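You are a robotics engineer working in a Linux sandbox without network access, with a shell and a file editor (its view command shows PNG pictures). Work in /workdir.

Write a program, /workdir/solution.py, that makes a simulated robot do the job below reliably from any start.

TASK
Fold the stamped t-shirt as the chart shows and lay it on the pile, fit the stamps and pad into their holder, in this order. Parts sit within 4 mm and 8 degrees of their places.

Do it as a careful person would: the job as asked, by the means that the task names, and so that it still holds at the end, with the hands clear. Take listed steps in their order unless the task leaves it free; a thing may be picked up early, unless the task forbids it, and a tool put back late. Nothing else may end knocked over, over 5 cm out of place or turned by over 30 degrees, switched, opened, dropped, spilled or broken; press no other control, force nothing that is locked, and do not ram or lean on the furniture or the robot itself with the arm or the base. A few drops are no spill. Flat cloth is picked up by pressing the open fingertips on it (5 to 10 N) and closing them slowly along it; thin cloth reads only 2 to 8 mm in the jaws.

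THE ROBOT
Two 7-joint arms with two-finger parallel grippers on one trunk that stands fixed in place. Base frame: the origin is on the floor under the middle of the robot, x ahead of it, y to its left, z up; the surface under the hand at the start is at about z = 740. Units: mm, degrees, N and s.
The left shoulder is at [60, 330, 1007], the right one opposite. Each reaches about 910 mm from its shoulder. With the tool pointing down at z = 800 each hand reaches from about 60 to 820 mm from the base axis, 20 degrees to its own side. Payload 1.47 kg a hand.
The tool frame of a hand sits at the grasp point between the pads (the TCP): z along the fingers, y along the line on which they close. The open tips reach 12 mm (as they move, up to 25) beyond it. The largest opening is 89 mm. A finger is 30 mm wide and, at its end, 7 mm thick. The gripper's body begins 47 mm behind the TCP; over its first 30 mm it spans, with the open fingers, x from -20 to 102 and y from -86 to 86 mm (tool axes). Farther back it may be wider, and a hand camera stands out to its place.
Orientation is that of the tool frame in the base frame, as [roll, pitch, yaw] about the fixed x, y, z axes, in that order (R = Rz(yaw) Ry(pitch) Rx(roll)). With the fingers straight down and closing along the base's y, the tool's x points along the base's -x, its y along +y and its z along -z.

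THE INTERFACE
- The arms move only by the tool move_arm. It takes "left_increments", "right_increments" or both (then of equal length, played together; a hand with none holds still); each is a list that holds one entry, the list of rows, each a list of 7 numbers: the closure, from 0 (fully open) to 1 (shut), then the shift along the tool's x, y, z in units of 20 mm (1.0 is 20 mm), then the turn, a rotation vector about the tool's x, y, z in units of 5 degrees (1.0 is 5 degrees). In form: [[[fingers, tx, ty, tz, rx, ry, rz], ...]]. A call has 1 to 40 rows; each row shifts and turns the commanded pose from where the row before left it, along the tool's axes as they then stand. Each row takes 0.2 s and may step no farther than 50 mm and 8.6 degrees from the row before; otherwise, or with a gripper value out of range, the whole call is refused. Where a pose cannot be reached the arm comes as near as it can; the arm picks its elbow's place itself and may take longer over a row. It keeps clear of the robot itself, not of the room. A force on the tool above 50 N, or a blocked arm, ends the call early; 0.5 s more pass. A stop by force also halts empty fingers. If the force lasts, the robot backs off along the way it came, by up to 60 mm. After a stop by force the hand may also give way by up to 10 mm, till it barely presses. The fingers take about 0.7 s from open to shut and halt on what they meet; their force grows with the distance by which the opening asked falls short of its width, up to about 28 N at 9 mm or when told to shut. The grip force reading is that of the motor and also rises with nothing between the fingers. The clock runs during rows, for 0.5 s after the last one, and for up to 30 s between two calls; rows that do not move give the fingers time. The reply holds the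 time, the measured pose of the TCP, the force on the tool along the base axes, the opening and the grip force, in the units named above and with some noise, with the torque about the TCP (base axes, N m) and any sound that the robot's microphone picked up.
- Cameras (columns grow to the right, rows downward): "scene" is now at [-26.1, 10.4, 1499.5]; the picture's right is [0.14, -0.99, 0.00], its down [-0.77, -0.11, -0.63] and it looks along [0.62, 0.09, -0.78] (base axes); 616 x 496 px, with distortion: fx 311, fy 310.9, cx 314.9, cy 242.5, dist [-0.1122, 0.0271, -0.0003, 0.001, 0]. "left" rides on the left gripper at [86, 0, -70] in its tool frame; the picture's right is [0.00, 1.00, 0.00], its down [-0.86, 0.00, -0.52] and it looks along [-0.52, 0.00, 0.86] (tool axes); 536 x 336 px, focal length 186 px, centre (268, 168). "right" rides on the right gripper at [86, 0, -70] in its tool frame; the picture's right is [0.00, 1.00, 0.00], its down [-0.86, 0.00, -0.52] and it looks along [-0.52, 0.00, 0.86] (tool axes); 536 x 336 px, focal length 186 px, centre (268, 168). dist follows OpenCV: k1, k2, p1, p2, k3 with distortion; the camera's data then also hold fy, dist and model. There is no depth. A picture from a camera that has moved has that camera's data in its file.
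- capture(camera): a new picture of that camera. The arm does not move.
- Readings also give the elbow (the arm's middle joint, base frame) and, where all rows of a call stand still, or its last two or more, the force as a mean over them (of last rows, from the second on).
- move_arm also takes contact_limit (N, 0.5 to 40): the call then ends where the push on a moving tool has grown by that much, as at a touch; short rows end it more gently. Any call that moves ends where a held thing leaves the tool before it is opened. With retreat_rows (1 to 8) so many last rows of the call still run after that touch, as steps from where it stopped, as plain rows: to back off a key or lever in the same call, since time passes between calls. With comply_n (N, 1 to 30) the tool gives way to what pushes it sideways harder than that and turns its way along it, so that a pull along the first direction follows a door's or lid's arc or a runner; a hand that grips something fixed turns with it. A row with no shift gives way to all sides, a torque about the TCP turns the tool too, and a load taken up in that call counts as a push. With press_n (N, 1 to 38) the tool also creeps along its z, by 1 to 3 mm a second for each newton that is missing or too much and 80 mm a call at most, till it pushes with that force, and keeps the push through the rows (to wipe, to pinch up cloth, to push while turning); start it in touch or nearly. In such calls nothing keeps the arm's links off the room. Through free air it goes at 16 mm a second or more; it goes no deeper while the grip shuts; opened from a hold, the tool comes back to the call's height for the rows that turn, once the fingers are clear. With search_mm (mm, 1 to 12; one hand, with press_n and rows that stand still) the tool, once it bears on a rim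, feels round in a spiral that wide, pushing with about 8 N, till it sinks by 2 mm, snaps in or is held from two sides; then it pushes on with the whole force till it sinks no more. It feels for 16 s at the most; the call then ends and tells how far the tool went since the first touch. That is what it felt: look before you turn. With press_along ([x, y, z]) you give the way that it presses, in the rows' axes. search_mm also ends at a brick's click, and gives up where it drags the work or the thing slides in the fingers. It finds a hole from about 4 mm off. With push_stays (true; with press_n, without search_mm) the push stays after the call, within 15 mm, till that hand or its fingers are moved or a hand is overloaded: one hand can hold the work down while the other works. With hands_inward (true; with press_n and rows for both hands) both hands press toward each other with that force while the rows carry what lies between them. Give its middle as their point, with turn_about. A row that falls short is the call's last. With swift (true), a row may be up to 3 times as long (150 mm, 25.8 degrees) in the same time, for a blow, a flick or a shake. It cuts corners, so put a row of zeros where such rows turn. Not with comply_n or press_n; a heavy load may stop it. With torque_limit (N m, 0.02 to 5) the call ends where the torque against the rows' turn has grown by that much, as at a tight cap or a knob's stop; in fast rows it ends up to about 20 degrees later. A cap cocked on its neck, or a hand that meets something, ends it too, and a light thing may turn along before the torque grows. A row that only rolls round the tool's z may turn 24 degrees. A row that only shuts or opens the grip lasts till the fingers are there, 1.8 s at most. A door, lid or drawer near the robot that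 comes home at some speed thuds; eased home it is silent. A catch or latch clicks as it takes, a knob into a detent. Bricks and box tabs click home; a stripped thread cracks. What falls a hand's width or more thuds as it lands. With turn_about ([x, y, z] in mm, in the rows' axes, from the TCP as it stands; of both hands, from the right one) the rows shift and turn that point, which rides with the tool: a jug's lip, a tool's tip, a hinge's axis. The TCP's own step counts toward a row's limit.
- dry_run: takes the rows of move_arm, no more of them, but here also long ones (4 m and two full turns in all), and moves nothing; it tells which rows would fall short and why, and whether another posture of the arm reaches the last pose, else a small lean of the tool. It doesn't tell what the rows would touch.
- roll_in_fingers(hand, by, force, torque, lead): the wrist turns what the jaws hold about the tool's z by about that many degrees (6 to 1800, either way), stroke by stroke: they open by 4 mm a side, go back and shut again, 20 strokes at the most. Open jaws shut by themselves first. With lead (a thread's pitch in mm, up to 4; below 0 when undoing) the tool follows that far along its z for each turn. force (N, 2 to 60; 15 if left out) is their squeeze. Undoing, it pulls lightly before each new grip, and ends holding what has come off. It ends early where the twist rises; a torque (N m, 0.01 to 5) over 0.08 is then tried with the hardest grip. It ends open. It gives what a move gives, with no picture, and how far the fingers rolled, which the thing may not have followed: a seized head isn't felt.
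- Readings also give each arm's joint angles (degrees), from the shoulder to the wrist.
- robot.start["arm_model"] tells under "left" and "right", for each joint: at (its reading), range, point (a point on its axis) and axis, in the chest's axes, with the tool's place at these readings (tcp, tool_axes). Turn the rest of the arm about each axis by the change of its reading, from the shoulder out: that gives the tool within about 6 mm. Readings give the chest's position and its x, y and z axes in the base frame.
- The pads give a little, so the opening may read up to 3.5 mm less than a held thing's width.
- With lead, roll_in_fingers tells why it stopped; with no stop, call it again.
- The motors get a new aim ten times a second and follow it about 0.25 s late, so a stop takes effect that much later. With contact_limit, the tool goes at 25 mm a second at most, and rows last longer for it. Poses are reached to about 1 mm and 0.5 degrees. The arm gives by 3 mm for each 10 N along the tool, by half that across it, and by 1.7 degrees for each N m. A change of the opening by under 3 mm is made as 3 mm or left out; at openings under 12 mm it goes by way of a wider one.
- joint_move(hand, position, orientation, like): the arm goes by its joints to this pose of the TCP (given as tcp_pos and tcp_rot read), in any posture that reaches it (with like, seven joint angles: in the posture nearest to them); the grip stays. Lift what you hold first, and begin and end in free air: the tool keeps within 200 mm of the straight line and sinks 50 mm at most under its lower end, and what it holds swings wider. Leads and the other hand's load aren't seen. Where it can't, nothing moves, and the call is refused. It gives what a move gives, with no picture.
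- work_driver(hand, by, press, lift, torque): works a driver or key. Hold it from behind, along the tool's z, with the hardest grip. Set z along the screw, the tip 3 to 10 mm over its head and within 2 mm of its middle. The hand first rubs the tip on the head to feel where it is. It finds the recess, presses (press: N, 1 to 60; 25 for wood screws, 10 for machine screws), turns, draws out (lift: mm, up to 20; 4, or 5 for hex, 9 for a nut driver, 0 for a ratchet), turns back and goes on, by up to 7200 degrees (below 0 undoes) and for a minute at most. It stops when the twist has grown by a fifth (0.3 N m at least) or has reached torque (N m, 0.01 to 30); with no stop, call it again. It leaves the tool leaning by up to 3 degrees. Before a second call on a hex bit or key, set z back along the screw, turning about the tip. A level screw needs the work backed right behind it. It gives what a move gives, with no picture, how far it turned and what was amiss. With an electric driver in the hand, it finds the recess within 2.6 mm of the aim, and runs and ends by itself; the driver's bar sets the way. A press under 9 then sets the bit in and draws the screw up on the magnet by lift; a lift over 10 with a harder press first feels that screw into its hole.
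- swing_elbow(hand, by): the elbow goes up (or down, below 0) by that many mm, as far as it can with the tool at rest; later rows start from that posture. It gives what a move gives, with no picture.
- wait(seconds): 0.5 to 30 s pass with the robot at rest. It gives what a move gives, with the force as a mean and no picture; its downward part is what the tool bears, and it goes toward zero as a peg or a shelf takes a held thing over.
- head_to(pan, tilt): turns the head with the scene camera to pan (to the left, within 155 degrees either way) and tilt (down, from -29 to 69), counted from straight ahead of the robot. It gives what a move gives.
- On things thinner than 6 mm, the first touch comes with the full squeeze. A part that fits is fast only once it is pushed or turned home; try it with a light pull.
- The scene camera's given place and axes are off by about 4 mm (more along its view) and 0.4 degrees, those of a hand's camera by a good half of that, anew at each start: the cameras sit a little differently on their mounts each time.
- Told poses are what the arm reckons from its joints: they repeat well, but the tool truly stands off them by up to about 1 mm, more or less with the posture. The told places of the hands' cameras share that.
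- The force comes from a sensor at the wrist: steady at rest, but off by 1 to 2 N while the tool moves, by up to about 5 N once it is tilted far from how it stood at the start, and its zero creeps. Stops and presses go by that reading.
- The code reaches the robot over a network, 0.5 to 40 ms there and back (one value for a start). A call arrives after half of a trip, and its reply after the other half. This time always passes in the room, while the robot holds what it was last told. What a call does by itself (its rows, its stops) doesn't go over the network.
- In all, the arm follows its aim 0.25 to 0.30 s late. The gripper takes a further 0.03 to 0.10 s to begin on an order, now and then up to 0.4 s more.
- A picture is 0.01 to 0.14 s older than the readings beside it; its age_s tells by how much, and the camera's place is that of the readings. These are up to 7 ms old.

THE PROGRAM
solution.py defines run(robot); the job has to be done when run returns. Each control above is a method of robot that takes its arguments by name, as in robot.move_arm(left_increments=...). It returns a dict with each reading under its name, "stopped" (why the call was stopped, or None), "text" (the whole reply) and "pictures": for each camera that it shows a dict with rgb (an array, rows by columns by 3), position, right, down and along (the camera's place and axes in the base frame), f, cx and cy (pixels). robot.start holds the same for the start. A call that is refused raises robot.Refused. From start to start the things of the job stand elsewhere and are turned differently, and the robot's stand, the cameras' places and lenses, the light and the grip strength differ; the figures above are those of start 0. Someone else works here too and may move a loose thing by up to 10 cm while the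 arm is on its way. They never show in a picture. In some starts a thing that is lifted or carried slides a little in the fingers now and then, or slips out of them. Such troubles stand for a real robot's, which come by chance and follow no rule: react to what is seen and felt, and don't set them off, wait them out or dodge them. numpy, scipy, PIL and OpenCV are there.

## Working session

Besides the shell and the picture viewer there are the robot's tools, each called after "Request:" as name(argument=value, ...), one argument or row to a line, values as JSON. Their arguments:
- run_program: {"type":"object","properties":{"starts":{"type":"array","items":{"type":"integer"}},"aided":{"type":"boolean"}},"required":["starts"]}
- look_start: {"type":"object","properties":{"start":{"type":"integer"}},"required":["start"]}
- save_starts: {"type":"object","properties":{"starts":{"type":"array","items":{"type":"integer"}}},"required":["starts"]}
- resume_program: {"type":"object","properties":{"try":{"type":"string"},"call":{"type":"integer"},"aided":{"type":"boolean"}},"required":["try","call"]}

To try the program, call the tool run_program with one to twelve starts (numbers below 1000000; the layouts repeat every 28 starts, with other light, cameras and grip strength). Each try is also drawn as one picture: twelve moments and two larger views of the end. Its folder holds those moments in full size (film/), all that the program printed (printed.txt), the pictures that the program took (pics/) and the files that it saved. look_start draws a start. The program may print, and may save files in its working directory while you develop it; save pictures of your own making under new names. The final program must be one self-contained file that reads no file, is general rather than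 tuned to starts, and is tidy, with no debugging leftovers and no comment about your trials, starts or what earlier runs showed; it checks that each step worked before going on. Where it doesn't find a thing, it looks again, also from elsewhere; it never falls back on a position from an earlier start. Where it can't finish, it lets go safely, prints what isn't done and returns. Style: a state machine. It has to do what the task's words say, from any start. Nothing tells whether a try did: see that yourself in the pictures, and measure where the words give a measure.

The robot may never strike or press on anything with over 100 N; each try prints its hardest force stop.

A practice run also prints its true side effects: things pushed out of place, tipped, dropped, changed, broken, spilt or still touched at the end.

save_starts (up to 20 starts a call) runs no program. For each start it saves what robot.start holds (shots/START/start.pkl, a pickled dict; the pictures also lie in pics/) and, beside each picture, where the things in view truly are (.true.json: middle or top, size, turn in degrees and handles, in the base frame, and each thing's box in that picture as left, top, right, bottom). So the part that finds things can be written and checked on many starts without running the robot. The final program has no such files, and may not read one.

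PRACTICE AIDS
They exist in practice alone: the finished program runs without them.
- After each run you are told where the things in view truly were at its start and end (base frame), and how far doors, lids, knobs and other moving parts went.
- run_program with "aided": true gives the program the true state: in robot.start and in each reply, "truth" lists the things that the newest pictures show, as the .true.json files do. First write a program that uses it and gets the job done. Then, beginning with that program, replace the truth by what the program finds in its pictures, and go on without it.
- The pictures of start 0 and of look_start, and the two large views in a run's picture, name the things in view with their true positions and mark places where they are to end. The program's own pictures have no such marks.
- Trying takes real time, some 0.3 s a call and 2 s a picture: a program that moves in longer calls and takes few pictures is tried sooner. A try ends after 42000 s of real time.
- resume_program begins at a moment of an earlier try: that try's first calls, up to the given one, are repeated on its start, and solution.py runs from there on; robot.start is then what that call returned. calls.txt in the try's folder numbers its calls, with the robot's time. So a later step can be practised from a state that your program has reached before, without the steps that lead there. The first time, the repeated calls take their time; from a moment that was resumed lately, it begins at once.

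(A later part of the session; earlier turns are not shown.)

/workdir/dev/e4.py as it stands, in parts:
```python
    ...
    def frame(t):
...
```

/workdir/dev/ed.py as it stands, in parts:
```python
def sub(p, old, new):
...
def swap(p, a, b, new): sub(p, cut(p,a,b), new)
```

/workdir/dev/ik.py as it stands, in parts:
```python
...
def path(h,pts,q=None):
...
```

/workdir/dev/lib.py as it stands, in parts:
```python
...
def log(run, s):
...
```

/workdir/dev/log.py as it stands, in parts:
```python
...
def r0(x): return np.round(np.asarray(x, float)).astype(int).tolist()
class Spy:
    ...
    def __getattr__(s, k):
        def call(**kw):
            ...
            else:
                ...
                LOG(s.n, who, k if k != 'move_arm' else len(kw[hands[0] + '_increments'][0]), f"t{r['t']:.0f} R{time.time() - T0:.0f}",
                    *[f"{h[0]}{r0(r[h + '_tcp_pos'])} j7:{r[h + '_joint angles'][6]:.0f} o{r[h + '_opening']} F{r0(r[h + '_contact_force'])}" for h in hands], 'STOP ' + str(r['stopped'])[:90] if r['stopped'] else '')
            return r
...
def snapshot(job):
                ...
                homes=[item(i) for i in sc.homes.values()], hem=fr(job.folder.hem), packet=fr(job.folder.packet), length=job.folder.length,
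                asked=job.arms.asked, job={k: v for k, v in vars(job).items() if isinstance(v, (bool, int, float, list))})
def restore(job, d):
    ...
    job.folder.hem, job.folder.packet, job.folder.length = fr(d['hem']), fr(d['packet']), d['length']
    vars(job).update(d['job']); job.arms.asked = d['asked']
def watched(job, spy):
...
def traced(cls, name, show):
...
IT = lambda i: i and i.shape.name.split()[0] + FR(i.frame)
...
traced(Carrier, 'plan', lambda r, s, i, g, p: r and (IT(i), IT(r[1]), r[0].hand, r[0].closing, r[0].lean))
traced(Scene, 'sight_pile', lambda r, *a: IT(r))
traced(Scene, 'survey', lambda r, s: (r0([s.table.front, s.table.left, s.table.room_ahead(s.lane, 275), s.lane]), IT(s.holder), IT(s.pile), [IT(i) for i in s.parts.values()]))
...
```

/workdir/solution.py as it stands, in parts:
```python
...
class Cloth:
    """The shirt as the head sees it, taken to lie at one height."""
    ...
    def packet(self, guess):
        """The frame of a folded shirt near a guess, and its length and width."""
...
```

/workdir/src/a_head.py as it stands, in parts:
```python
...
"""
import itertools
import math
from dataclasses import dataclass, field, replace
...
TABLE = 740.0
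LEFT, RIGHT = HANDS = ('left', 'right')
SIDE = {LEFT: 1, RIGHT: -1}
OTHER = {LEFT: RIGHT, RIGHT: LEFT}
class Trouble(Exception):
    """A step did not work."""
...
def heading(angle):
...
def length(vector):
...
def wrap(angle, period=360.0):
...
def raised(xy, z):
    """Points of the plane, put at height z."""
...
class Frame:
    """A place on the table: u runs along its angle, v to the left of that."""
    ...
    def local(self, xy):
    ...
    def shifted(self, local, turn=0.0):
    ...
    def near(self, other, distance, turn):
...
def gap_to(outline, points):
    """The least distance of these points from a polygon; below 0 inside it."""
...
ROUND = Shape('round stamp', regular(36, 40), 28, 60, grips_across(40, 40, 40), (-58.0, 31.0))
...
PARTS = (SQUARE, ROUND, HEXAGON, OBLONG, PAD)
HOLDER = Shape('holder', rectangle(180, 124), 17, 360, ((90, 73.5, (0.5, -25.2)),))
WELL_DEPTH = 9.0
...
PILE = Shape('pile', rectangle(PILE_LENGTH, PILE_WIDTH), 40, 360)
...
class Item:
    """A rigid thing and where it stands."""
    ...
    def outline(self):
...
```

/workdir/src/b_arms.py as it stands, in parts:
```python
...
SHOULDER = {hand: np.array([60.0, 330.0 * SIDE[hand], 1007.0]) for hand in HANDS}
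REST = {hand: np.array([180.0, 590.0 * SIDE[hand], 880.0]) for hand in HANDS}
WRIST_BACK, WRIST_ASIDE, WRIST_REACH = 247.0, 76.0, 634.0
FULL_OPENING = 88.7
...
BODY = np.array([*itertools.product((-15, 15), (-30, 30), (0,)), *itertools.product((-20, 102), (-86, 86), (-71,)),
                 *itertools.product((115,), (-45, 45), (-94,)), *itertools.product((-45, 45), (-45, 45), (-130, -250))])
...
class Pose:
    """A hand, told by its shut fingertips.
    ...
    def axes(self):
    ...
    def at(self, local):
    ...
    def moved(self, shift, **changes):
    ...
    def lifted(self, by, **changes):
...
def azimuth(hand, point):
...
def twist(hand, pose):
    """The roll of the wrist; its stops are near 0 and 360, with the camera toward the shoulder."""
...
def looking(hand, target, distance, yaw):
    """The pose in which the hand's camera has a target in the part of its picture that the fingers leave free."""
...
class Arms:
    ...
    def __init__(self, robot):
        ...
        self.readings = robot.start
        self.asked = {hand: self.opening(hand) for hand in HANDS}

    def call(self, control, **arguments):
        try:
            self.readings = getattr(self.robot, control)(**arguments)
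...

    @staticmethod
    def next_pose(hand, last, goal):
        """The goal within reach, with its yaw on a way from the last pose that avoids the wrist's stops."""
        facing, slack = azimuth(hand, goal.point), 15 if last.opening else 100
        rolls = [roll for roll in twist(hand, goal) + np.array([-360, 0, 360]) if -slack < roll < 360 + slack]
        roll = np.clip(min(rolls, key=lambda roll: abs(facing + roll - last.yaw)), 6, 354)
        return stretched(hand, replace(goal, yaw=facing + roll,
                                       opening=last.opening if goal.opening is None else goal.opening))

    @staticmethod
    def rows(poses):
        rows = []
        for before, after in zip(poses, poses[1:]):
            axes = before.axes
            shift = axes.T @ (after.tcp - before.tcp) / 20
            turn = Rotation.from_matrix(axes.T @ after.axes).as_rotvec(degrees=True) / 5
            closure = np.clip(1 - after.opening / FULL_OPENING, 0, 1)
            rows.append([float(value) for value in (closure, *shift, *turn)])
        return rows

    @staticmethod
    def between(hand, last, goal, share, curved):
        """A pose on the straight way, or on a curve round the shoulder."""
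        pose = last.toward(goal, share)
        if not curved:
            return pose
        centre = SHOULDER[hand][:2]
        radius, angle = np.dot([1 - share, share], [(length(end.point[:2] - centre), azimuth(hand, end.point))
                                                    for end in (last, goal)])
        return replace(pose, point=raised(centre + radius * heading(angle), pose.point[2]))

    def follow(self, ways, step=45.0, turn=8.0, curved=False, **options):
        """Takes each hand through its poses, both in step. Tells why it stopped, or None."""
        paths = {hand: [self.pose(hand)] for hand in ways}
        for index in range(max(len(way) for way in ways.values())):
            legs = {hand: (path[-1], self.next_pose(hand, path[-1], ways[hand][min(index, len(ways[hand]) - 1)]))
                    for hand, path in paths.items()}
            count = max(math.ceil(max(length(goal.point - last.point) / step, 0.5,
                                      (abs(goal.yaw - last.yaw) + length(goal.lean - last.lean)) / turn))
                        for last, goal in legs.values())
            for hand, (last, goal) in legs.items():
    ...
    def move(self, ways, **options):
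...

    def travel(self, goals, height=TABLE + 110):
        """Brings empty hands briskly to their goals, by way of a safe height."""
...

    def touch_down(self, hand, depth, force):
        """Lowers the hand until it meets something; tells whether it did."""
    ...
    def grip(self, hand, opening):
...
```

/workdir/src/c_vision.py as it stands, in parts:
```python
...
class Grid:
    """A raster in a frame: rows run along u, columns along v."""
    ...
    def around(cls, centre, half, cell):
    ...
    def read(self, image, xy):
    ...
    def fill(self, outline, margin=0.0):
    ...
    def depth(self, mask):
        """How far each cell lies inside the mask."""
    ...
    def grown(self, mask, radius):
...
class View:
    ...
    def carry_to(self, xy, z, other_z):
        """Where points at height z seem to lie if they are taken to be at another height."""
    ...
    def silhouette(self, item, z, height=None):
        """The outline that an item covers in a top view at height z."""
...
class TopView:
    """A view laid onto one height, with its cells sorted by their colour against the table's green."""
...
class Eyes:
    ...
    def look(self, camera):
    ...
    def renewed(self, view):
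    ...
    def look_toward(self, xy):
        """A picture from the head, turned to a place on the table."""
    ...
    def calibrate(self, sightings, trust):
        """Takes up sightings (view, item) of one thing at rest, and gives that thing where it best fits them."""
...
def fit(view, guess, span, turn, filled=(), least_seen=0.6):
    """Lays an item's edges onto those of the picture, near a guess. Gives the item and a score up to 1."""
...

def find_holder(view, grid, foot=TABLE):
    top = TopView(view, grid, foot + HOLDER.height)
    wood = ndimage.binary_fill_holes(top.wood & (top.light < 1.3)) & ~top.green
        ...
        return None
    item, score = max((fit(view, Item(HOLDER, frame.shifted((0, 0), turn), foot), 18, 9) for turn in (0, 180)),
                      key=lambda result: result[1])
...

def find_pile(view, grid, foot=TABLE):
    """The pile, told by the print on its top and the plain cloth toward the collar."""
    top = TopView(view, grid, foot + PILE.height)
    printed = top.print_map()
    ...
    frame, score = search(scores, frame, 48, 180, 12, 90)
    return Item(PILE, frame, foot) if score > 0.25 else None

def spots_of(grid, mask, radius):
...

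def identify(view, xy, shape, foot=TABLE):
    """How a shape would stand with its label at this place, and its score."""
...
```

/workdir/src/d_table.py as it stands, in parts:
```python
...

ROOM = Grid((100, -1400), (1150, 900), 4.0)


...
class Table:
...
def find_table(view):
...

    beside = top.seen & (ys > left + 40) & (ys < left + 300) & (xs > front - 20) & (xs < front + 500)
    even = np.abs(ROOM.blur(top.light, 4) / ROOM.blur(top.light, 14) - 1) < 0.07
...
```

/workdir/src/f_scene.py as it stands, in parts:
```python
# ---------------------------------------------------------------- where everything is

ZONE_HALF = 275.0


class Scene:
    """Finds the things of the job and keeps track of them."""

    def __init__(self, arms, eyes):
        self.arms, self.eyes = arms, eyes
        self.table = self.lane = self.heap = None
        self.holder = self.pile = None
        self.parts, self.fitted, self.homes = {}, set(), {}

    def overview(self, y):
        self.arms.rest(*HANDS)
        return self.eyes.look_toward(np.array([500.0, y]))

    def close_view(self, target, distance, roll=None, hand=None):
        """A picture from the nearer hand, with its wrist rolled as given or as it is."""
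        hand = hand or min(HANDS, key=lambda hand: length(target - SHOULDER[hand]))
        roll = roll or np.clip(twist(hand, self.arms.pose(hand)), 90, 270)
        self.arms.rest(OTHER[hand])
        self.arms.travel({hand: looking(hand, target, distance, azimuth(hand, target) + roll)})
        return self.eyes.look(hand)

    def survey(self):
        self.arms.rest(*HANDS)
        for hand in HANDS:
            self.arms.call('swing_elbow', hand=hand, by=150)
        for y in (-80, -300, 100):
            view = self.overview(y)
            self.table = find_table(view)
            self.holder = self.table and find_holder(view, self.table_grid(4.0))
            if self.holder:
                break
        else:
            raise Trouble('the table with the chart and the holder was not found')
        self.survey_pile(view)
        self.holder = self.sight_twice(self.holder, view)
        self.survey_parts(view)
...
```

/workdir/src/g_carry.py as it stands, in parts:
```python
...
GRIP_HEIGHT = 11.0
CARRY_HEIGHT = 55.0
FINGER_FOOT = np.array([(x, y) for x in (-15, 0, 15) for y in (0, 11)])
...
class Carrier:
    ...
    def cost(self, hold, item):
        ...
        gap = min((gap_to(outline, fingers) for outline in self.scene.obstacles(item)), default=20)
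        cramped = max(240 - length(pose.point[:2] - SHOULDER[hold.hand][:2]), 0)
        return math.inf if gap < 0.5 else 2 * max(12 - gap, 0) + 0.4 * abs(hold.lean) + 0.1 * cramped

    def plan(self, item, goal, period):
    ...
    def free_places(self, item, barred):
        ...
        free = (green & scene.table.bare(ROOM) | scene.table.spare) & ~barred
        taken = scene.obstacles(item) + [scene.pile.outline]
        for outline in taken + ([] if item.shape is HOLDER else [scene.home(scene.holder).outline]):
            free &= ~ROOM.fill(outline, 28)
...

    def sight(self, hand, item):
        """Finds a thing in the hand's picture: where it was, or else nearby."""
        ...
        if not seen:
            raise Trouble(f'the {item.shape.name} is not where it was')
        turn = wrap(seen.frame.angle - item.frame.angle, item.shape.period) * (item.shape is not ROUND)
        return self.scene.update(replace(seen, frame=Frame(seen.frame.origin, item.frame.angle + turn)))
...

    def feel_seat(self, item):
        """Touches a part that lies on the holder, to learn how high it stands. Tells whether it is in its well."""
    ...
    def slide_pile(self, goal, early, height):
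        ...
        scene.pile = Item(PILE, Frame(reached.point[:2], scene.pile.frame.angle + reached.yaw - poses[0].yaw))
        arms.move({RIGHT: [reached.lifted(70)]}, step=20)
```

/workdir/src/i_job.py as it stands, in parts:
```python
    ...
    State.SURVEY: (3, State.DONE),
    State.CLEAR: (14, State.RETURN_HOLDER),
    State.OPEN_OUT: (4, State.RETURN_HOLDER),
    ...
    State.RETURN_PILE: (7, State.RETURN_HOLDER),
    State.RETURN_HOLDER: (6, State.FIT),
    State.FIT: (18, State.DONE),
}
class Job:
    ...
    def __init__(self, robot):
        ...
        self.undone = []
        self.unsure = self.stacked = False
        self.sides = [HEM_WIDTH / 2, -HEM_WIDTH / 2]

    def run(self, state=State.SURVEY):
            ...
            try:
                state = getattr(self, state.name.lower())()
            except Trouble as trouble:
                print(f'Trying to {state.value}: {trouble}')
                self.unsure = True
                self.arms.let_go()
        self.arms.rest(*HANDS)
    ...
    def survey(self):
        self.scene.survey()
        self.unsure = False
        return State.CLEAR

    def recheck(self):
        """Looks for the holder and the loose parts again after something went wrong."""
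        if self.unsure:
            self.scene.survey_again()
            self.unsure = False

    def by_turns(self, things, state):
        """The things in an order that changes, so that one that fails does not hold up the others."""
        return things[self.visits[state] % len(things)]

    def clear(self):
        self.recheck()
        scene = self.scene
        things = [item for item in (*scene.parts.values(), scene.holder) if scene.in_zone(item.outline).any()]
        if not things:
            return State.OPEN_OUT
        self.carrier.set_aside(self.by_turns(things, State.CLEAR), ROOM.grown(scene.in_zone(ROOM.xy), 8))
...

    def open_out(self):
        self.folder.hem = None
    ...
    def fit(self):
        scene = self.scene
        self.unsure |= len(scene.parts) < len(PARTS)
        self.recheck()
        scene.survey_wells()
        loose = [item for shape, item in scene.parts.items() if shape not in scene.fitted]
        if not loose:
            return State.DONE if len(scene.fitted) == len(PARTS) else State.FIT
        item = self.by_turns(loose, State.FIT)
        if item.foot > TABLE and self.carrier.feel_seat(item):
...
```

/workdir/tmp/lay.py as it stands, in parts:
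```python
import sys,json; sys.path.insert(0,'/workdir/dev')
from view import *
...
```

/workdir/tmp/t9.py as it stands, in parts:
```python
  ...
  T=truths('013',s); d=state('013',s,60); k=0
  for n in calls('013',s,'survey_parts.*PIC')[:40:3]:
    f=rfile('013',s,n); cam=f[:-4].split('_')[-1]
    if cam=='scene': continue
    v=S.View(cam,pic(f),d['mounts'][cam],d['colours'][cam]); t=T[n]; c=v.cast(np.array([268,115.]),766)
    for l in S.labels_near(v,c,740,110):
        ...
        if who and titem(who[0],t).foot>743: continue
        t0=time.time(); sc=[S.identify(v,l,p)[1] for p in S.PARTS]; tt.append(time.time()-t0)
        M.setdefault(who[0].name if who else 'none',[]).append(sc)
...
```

```bash
cd /workdir; python3 - <<'EOF'
import sys; sys.path.insert(0,'/workdir/dev')
from ed import *
# ---- arms
sub('b_arms.py',"REST = {hand: np.array([180.0, 590.0 * SIDE[hand], 880.0]) for hand in HANDS}\n","REST_JOINTS = [-73.0, -10.0, 0.0, 138.0, 0.0, 52.0]\n")
sub('b_arms.py','''        self.asked = {hand: self.opening(hand) for hand in HANDS}
''','''        self.asked = {hand: self.opening(hand) for hand in HANDS}
        self.resting = {LEFT: np.array([170.0, 730.0, 880.0]), RIGHT: np.array([170.0, -630.0, 880.0])}
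        self.clearance = lambda points: math.inf
''')
swap('b_arms.py','    def travel(','    def touch_down(','''    def way_to(self, hand, goal, height):
        """Poses that lead to a goal at a safe height, drawn in toward the robot as far as the chart needs."""
        start, end = (pose.lifted(max(height - pose.point[2], 0)) for pose in (self.pose(hand), goal))
        end = self.next_pose(hand, start, end)
        for back in (0, 60, 130, 220):
            drawn_in = [pose.moved([-np.clip(pose.point[0] - 250, 0, back), 0, 0]) for pose in (start, end) if back]
            way = [start, *drawn_in, end]
            if all(self.clearance(self.between(hand, last, following, share, True).at(BODY)) > 0
                   for last, following in zip(way, way[1:]) for share in np.linspace(0.1, 0.9, 9)):
                break
        return way + [goal]

    def travel(self, goals, height=TABLE + 110):
        """Brings empty hands briskly to their goals."""
        self.move({hand: self.way_to(hand, goal, height) for hand, goal in goals.items()},
                  step=70, turn=18, curved=True, swift=True)

    def askew(self, hand):
        """How far the arm's links have rolled out of their upright plane."""
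        return np.abs(self.readings[hand + '_joint angles'])[[2, 4]].max()

    def rest(self, *hands):
        """Takes hands out of the way and out of the head's view, and sets their elbows upright."""
        goals = {}
        for hand in hands:
            now, point = self.pose(hand), self.resting[hand]
            if length(now.point - point) > 20:
                goals[hand] = Pose(point, azimuth(hand, point) + np.clip(now.yaw - azimuth(hand, now.point), 60, 300))
        if goals:
            self.travel(goals)
        for hand in hands:
            if self.askew(hand) > 25:
                with contextlib.suppress(Trouble):
                    self.call('joint_move', hand=hand, position=self.readings[hand + '_tcp_pos'],
                              orientation=self.readings[hand + '_tcp_rot'],
                              like=REST_JOINTS + [float(SIDE[hand] * (twist(hand, self.pose(hand)) - 180))])

    def lift_off(self, hand, height):
        """Raises an empty hand. A first call may end where the fingers part from something soft."""
        way = {hand: [self.pose(hand).lifted(height)]}
        if self.follow(way, step=16):
            self.move(way, step=16)

''')
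sub('a_head.py','import itertools\n','import contextlib\nimport itertools\n')
# ---- vision
sub('c_vision.py','def find_holder(view, grid, foot=TABLE):\n    top = TopView(view, grid, foot + HOLDER.height)','def find_holder(view, grid, filled=()):\n    top = TopView(view, grid, TABLE + HOLDER.height)')
sub('c_vision.py','Item(HOLDER, frame.shifted((0, 0), turn), foot), 18, 9)','Item(HOLDER, frame.shifted((0, 0), turn)), 18, 9, filled)')
sub('c_vision.py','def find_pile(view, grid, foot=TABLE):','def find_pile(view, grid):')
sub('c_vision.py','TopView(view, grid, foot + PILE.height)','TopView(view, grid, TABLE + PILE.height)')
sub('c_vision.py','Item(PILE, frame, foot)','Item(PILE, frame)')
swap('c_vision.py','def identify(',None,'''def identify(view, xy, shapes, foot):
    """How each shape would stand with its label at this place, with its score; the best comes first."""
    return sorted((fit(view, Item(shape, Frame(xy), foot), 6, shape.period / 2) for shape in shapes),
                  key=lambda result: -result[1])


''')
sub('d_table.py','ROOM = Grid((100, -1400), (1150, 900), 4.0)','ROOM = Grid((100, -1400), (1150, 900), 4.0)\nTABLE_WIDTH = 1400.0')
sub('d_table.py','(ys < left + 300)','(ys < left + 460)')
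open('/workdir/src/f_scene.py','w').write('''# ---------------------------------------------------------------- where everything is

ZONE_HALF = 275.0


class Scene:
    """Finds the things of the job and keeps track of them."""

    def __init__(self, arms, eyes):
        self.arms, self.eyes = arms, eyes
        self.table = self.lane = self.heap = self.holder = self.pile = None
        self.parts, self.fitted, self.homes = {}, set(), {}
        self.clues = {}

    # -- looking

    def overview(self, y):
        self.arms.rest(*HANDS)
        return self.eyes.look_toward(np.array([500.0, y]))

    def close_view(self, target, distance, roll=None, hand=None):
        """A picture from the nearer hand, with its wrist rolled about as given or as it is."""
        hand = hand or min(HANDS, key=lambda hand: length(target - SHOULDER[hand]))
        roll = roll or np.clip(twist(hand, self.arms.pose(hand)), 90, 270)
        for farther, turn in itertools.product((0, 60, 160), (0, -30, 30, -60, 60, -90, 90)):
            pose = looking(hand, target, distance + farther, azimuth(hand, target) + roll + turn)
            if self.table.allows(hand, pose):
                self.arms.rest(OTHER[hand])
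                self.arms.travel({hand: pose})
                return self.eyes.look(hand)
        raise Trouble('a place could not be looked at')

    def table_grid(self, cell):
        front, left = self.table.front, self.table.left
        return Grid((front - 80, left - TABLE_WIDTH), (front + 640, left + 460), cell)

    # -- the first survey

    def survey(self):
        for y in (-80, -300, 100):
            view = self.overview(y)
            self.table = find_table(view)
            if self.table:
                self.arms.clearance = self.table.chart_gap
                self.arms.resting[RIGHT][1] = max(self.table.left - TABLE_WIDTH + 165, -730)
                view = self.overview(y)
                self.table = find_table(view) or self.table
                self.holder = find_holder(view, self.table_grid(4.0))
            if self.holder:
                break
        else:
            raise Trouble('the table with the chart and the holder was not found')
        self.survey_pile(view)
        self.holder = self.true_camera(self.holder, view)
        self.lane = min(self.table.left - ZONE_HALF + 10, max(-60.0, self.pile.outline[:, 1].max() + ZONE_HALF + 10))
        self.heap = self.shirt(self.eyes.renewed(view), TABLE + 10).outline[::4]
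        self.find_parts(self.eyes.renewed(view))

    def survey_pile(self, overview):
        from_head = rough = find_pile(overview, self.table_grid(4.0))
        for y in (self.table.left - 1080, self.table.left - 880):
            spot = np.array([self.table.front + 230, y])
            rough = rough or find_pile(self.close_view(raised(spot, TABLE), 430, 180), Grid.around(spot, 330, 3.0))
        if not rough:
            raise Trouble('the pile was not found')
        sightings = [(overview, from_head)] if from_head else []
        for roll in (90, 270):
            view = self.close_view(rough.top, 330, roll, RIGHT)
            rough = find_pile(view, Grid.around(rough.frame.origin, 200, 2.0))
            if not rough:
                raise Trouble('the pile was lost from sight')
            sightings.append((view, rough))
        agreeing = [(view, seen) for view, seen in sightings if length(seen.top - rough.top) < 30]
        self.pile = self.eyes.calibrate(agreeing, 0.5)

    def true_camera(self, item, overview=None, hand=None):
        """Looks at a thing from two opposite sides, which shows how the hand's camera sits on its mount."""
        sightings = [(overview, item)] if overview else []
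        for roll in (270, 90):
            view = self.close_view(item.top, 245 if item.shape is HOLDER else 175, roll, hand)
            item, score = fit(view, item, 22, 4)
            if score < 0.3:
                raise Trouble(f'the {item.shape.name} was lost from sight')
            sightings.append((view, item))
        self.eyes.trued.add(view.camera)
        return self.eyes.calibrate(sightings, 1.5)

    # -- finding what is missing

    def lose(self, shape, xy):
        """Notes that the holder or a part is not where it should be, and where to look for it first."""
        self.clues[shape] = xy
        self.parts.pop(shape, None)
        self.fitted.discard(shape)

    def find_lost(self):
        if HOLDER in self.clues:
            self.find_holder()
        if len(self.parts) < len(PARTS):
            self.find_parts()

    def find_holder(self):
        clue = self.clues[HOLDER]
        rough = (find_holder(self.close_view(raised(clue, TABLE), 380), Grid.around(clue, 250, 3.0), self.fitted)
                 or find_holder(self.overview(clue[1]), self.table_grid(4.0), self.fitted))
        if not rough:
            raise Trouble('the holder was not found')
        self.clues[HOLDER] = rough.frame.origin
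        self.sight_holder(rough)
        del self.clues[HOLDER]

    def small_things(self, overview):
        """Where something small stands on the table, on the holder's side of the pile."""
        grid = self.table_grid(3.0)
        top = TopView(overview, grid, TABLE + 14)
        ahead, aside = np.moveaxis(self.table.chart.local(grid.xy), -1, 0)
        inside = (grid.depth(grid.fill(self.table.outline)) > 12) & (grid.xy[..., 1] > self.home(self.pile).top[1] + 150)
        inside &= (ahead < -20) | (np.abs(aside) > self.table.chart_width / 2 + 30)
        things = inside & top.seen & ~top.green & ~grid.grown(top.cloth & ~top.wood, 6)
        things &= ~grid.fill(overview.silhouette(self.holder, top.z), 10)
        things &= ~grid.grown(grid.depth(things) > 42, 55)
        return sorted(spots_of(grid, things, 8), key=lambda spot: length(spot - self.holder.frame.origin))

    def labels_about(self, xy):
        return labels_near(self.close_view(raised(xy, TABLE + 26), 280), xy, TABLE, 200)

    def likely_spots(self, overview):
        """Places to look for parts: near where they were lost, where the head sees something, then everywhere."""
        for shape in [shape for shape in PARTS if shape in self.clues]:
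            yield from self.labels_about(self.clues.pop(shape))
        yield from self.small_things(overview or self.overview(self.holder.top[1]))
        yield from self.labels_about(self.holder.frame.origin)
        for y, ahead in itertools.product((150, 420, 690, -150), (90, 260, 420)):
            with contextlib.suppress(Trouble):
                yield from self.labels_about(np.array([self.table.front + ahead, self.table.left - y]))

    def find_parts(self, overview=None):
        for spot in self.likely_spots(overview):
            if self.unknown(spot):
                view = self.close_view(raised(spot, TABLE + 26), 170)
                for label in labels_near(view, spot, TABLE, 45)[:1]:
                    item = self.unknown(label) and self.name_part(view, label)
                    from_head, score = fit(overview, item, 8, 0) if item and overview else (None, 0)
                    if score > 0.3:
                        self.eyes.calibrate([(overview, from_head), (view, item)], 0.6)
            if len(self.parts) == len(PARTS):
                break

    def unknown(self, xy):
        return all(length(xy - item.frame.origin) > 22 for item in self.parts.values())

    def name_part(self, view, label):
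        """Tells which part bears a label and notes it; None if it is no part."""
        on_holder, foot = view.carry_to(label, TABLE + 26, self.holder.top[2] + 22), TABLE
        if gap_to(self.holder.outline, [on_holder]) < 0:
            label, foot = on_holder, self.holder.top[2] - 4
        fits = identify(view, label, [shape for shape in PARTS if shape not in self.fitted], foot)
        item, score = max(fits, key=lambda result: result[1] + 0.02 * (result[0].shape not in self.parts))
        return self.update(item) if score > 0.39 else None

    # -- keeping track

    def sight_holder(self, guess):
        view = self.close_view(guess.top, 245)
        holder, score = fit(view, guess, 18, 6, self.fitted)
        if score < 0.3:
            self.lose(HOLDER, guess.frame.origin)
            raise Trouble('the holder is not where it was')
        self.update(holder)
        return view

    def check_wells(self):
        """Finds the holder anew and checks that the fitted parts are still in their wells."""
        view = self.sight_holder(self.holder)
        labels = labels_near(view, self.holder.frame.origin, self.holder.top[2] - WELL_DEPTH, 110)
        for shape in list(self.fitted):
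            place = self.well(shape).frame.origin
            if all(length(label - place) > 9 for label in labels):
                self.lose(shape, place)
                raise Trouble(f'the {shape.name} is not in its well')

    def sight_pile(self, covered):
        """Finds the pile near its last place: by its print, or by its outline once the shirt lies on it."""
        view = self.close_view(self.pile.top, 340, hand=RIGHT)
        grid = Grid.around(self.pile.frame.origin, 200, 2.0)
        if covered:
            cloth = Cloth(view, grid, TABLE + PILE.height, grid.fill(self.pile.outline, 70))
            self.pile = replace(self.pile, frame=cloth.packet(self.pile.frame)[0])
        elif seen := find_pile(view, grid):
            self.pile = seen
        else:
            self.survey_pile(self.overview(self.pile.top[1]))
        return self.pile

    def home(self, item):
        """Where the holder or the pile stood before the robot moved it."""
        return self.homes.get(item.shape, item)

    def well(self, shape):
        """A part as it sits in its well."""
        return Item(shape, self.holder.frame.shifted(shape.well), self.holder.top[2] - WELL_DEPTH)

    def update(self, item):
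        if item.shape is HOLDER:
            self.holder = item
            self.parts.update({shape: self.well(shape) for shape in self.fitted})
        else:
            self.parts = {shape: other for shape, other in self.parts.items()
                          if shape in self.fitted or length(other.frame.origin - item.frame.origin) > 22}
            self.parts[item.shape] = item
        return item

    def obstacles(self, item):
        """The outlines of the rigid things that the fingers must miss when they hold this one."""
        others = [other.outline for other in self.parts.values() if other.shape is not item.shape]
        return others + ([self.holder.outline] if item.shape is not HOLDER and item.foot == TABLE else [])

    def in_zone(self, xy):
        return (xy[..., 1] < self.lane + ZONE_HALF) & (xy[..., 0] < self.table.front + 500)

    def shirt(self, view, z, grid=None):
        """The shirt on the table, apart from the pile."""
        grid = grid or self.table_grid(2.5)
        pile = grid.fill(view.silhouette(self.pile, z), 16)
        return Cloth(view, grid, z, self.table.bare(grid) & ~pile)


''')
# ---- carrier
sub('g_carry.py','CARRY_HEIGHT = 55.0','CARRY_HEIGHT = 52.0\nNUDGES = [radius * heading(angle) for radius, first in ((1.6, 0), (2.6, 45), (3.6, 0)) for angle in range(first, 360, 90)]')
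sub('g_carry.py','''        cramped = max(240 - length(pose.point[:2] - SHOULDER[hold.hand][:2]), 0)
        return math.inf if gap < 0.5 else 2 * max(12 - gap, 0) + 0.4 * abs(hold.lean) + 0.1 * cramped
''','''        if gap < 0.5:
            return math.inf
        gap = gap if self.scene.heap is None else min(gap, gap_to(self.scene.heap, fingers))
        cramped = max(240 - length(pose.point[:2] - SHOULDER[hold.hand][:2]), 0)
        return 2 * max(12 - gap, 0) + 0.4 * abs(hold.lean) + 0.1 * cramped
''')
sub('g_carry.py','''        taken = scene.obstacles(item) + [scene.pile.outline]
''','''        taken = scene.obstacles(replace(item, foot=TABLE)) + [scene.pile.outline]
        taken += [] if scene.heap is None else [scene.heap]
''')
swap('g_carry.py','    def sight(self','    def feel_seat(','''    @staticmethod
    def hover(hold, item, opening=None):
        """The pose from which the hand's camera sees a thing or a well, always from the same angle."""
        pose = hold.pose(item, opening)
        return replace(pose, point=pose.at((-40, 0, -150) if item.shape is HOLDER else (-45, 0, -60)))

    def sight(self, hand, item):
        """Finds a thing in the hand's picture, about where it was."""
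        view, scene = self.eyes.look(hand), self.scene
        if item.shape is HOLDER:
            seen, score = fit(view, item, 14, 5)
            if score > 0.3:
                return scene.update(seen)
        for label in labels_near(view, item.frame.origin, item.foot, 20)[:1] if item.shape is not HOLDER else ():
            seen, score = identify(view, label, [shape for shape in PARTS if shape not in scene.fitted], item.foot)[0]
            if score > 0.39 and scene.update(seen).shape is item.shape:
                turn = wrap(seen.frame.angle - item.frame.angle, item.shape.period) * (item.shape is not ROUND)
                return scene.update(replace(seen, frame=Frame(seen.frame.origin, item.frame.angle + turn)))
        scene.lose(item.shape, item.frame.origin)
        raise Trouble(f'the {item.shape.name} is not where it was')

    def approach(self, hold, item, opening):
        arms, hand = self.arms, hold.hand
        arms.rest(OTHER[hand])
        if hand not in self.eyes.trued and item.foot == TABLE:
            with contextlib.suppress(Trouble):
                self.scene.true_camera(item, hand=hand)
        arms.travel({hand: self.hover(hold, item, opening)})
        seen = self.sight(hand, item)
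        if not seen.frame.near(item.frame, 15, 15):
            raise Trouble(f'the {item.shape.name} has been moved')
        return seen

    def check_grip(self, hold, item):
        if not -4.5 < self.arms.opening(hold.hand) - hold.width < 2.5:
            raise Trouble(f'the {item.shape.name} is not squarely in the fingers')

    def carry(self, item, hold, goal):
        arms, scene, hand = self.arms, self.scene, hold.hand
        opening = min(hold.width + (13 if item.shape is HOLDER else 18), FULL_OPENING)
        item = self.approach(hold, item, opening)
        if item.shape is HOLDER:
            scene.homes.setdefault(HOLDER, item)
        try:
            pose = hold.pose(item, opening)
            arms.move({hand: [pose.lifted(45), pose.lifted(22), pose.lifted(22)]})
            arms.move({hand: [pose]}, contact_limit=8)
            arms.grip(hand, 0)
            self.check_grip(hold, item)
            arms.move({hand: [pose.lifted(TABLE + CARRY_HEIGHT - item.foot, opening=0)]}, step=20)
            above = hold.pose(replace(goal, foot=TABLE + CARRY_HEIGHT))
            above = self.hover(hold, goal) if goal.foot > TABLE else above
            arms.move({hand: arms.way_to(hand, above, TABLE)[1:]}, step=36, curved=True)
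            self.check_grip(hold, item)
            down = self.insert(hold, goal) if goal.foot > TABLE else self.lower(hand, hold.pose(goal), 20) < 2.5
            arms.grip(hand, min(hold.width + 8, FULL_OPENING))
            arms.lift_off(hand, 35)
        except Trouble:
            scene.lose(item.shape, arms.pose(hand).point[:2])
            raise
        if goal.foot > TABLE and down:
            scene.fitted.add(item.shape)
            scene.update(scene.well(item.shape))
        else:
            arms.move({hand: [self.hover(hold, goal, FULL_OPENING)]})
            self.sight(hand, goal if goal.foot == TABLE else replace(goal, foot=goal.foot + WELL_DEPTH / 2))

    def lower(self, hand, pose, start):
        """Lowers the held thing from a height until it stands. Tells by how much the hand stayed above the pose."""
        self.arms.move({hand: [pose.lifted(start)] * 2}, step=20)
        self.arms.follow({hand: [pose.lifted(-5)]}, step=4, contact_limit=3.5)
        if self.arms.opening(hand) < 15:
            raise Trouble('the held thing slipped out')
        return self.arms.pose(hand).point[2] - pose.point[2]

    def insert(self, hold, goal):
        """Lowers the held part into its well, feeling round for it if need be. Tells whether it surely went down."""
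        scene, hand = self.scene, hold.hand
        holder, score = fit(self.eyes.look(hand), scene.holder, 4, 2, scene.fitted, 0.2)
        if score > 0.3:
            turn = goal.frame.angle - scene.holder.frame.angle
            goal = replace(goal, frame=scene.update(holder).frame.shifted(goal.shape.well, turn))
        pose = hold.pose(goal)
        self.arms.move({hand: [pose.lifted(45)]}, step=25)
        first = self.lower(hand, pose, WELL_DEPTH + 16)
        if first < 2.5:
            return True
        for nudge in NUDGES:
            self.arms.move({hand: [self.arms.pose(hand).lifted(2.5)]})
            short = self.lower(hand, pose.moved(pose.axes[:, :2] @ nudge * [1, 1, 0]), first + 2.5)
            if short < max(first - 6, 2.5):
                return short < 2.5
        self.lower(hand, pose, first + 2.5)
        return False

''')
sub('g_carry.py','''            raise Trouble(f'the {item.shape.name} is not where it was')
        self.scene.update(replace(item, foot=foot))''','''            self.scene.lose(item.shape, item.frame.origin)
            raise Trouble(f'the {item.shape.name} is not where it was')
        self.scene.update(replace(item, foot=foot))''')
sub('g_carry.py','        arms.move({RIGHT: [reached.lifted(70)]}, step=20)\n','        arms.lift_off(RIGHT, 60)\n')
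# ---- job
sub('i_job.py','        self.unsure = self.stacked = False\n','        self.tries = dict.fromkeys((HOLDER, *PARTS), 0)\n        self.stacked = False\n')
sub('i_job.py','''            try:
                state = getattr(self, state.name.lower())()
''','''            try:
                self.arms.rest(*(hand for hand in HANDS if self.arms.askew(hand) > 80))
                state = getattr(self, state.name.lower())()
''')
sub('i_job.py','                self.unsure = True\n','')
swap('i_job.py','        self.unsure = False\n        return State.CLEAR','    def open_out(','''        return State.CLEAR

    def next_of(self, things):
        """The thing that was tried least often, so that one that fails does not hold up the others."""
        item = min(things, key=lambda item: self.tries[item.shape])
        self.tries[item.shape] += 1
        return item

    def clear(self):
        scene = self.scene
        scene.find_lost()
        things = [item for item in (scene.holder, *scene.parts.values()) if scene.in_zone(item.outline).any()]
        if not things:
            return State.OPEN_OUT
        self.carrier.set_aside(self.next_of(things), ROOM.grown(scene.in_zone(ROOM.xy), 8))
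        return State.CLEAR

''')
sub('i_job.py','''        self.recheck()
        holder = self.scene.holder''','''        self.scene.find_lost()
        holder = self.scene.holder''')
sub('i_job.py','''        self.unsure |= len(scene.parts) < len(PARTS)
        self.recheck()
        scene.survey_wells()
''','''        scene.find_lost()
        scene.check_wells()
''')
sub('i_job.py','self.by_turns(loose, State.FIT)','self.next_of(loose)')
sub('i_job.py','State.CLEAR: (14,','State.CLEAR: (18,'); sub('i_job.py','State.FIT: (18,','State.FIT: (24,'); sub('i_job.py','State.RETURN_HOLDER: (6,','State.RETURN_HOLDER: (8,')
p='/workdir/dev/log.py'; s=open(p).read()
s=s.replace("j7:{r[h + '_joint angles'][6]:.0f}","j{r0(r[h + '_joint angles'])[2::2]}")
s=s.replace("asked=job.arms.asked,","asked=job.arms.asked, resting=job.arms.resting,").replace("job.arms.asked = d['asked']","job.arms.asked = d['asked']; job.arms.resting = d['resting']; job.arms.clearance = sc.table.chart_gap")
s=s.replace("traced(Scene, 'sight_pile'","traced(Scene, 'name_part', lambda r, *a: IT(r))\ntraced(Carrier, 'lower', lambda r, *a: round(r, 1))\ntraced(Scene, 'sight_pile'")
open(p,'w').write(s)
EOF
./build.sh "dev/log.py dev/rigid.py"; python3 -m pyflakes solution.py 2>/dev/null | head
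sed -i "s/'survey_parts.\*PIC')\[:40:3\]/'sight<pick_up.*PIC')/; s/sc=\[S.identify(v,l,p)\[1\] for p in S.PARTS\]/sc=[S.identify(v,l,[p],740)[0][1] for p in S.PARTS]/; s/\[268,115.\]/[268,160.]/; s/740,110/740,25/" tmp/t9.py; python3 tmp/t9.py
```

```text
1830 solution.py
oblong stamp 13 own [0.46 0.46 0.46 0.49] margin [0.05 0.08 0.11 0.11 0.12 0.17] mean [0.36 0.33 0.31 0.54 0.22]
hexagon stamp 12 own [0.43 0.45 0.47 0.49] margin [0.02 0.02 0.03 0.04 0.05 0.06] mean [0.35 0.46 0.52 0.32 0.19]
ink pad 15 own [0.37 0.41 0.42 0.43] margin [0.08 0.11 0.16 0.16 0.18 0.2 ] mean [0.27 0.23 0.23 0.25 0.47]
square stamp 14 own [0.47 0.5  0.52 0.54] margin [0.11 0.15 0.16 0.17 0.17 0.18] mean [0.56 0.37 0.35 0.36 0.2 ]
round stamp 14 own [0.45 0.49 0.51 0.53] margin [0.03 0.06 0.06 0.06 0.07 0.07] mean [0.35 0.54 0.47 0.3  0.17]
0.7399404329412124
```

```bash
cd /workdir; ls; wc -l src/*; cat build.sh
```

```text
__pycache__
build.sh
dev
pics
runs
shots
solution.py
src
start0
tmp
  159 src/a_head.py
  244 src/b_arms.py
  325 src/c_vision.py
   70 src/d_table.py
  104 src/e_cloth.py
  227 src/f_scene.py
  245 src/g_carry.py
  187 src/h_fold.py
  163 src/i_job.py
 1724 total
#!/bin/sh
# build.sh [dbg file]: joins src/ into solution.py (a dbg file is appended for practice runs)
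cd /workdir; cat src/[a-z]_*.py $1 > solution.py; python3 -m py_compile solution.py && wc -l solution.py
```

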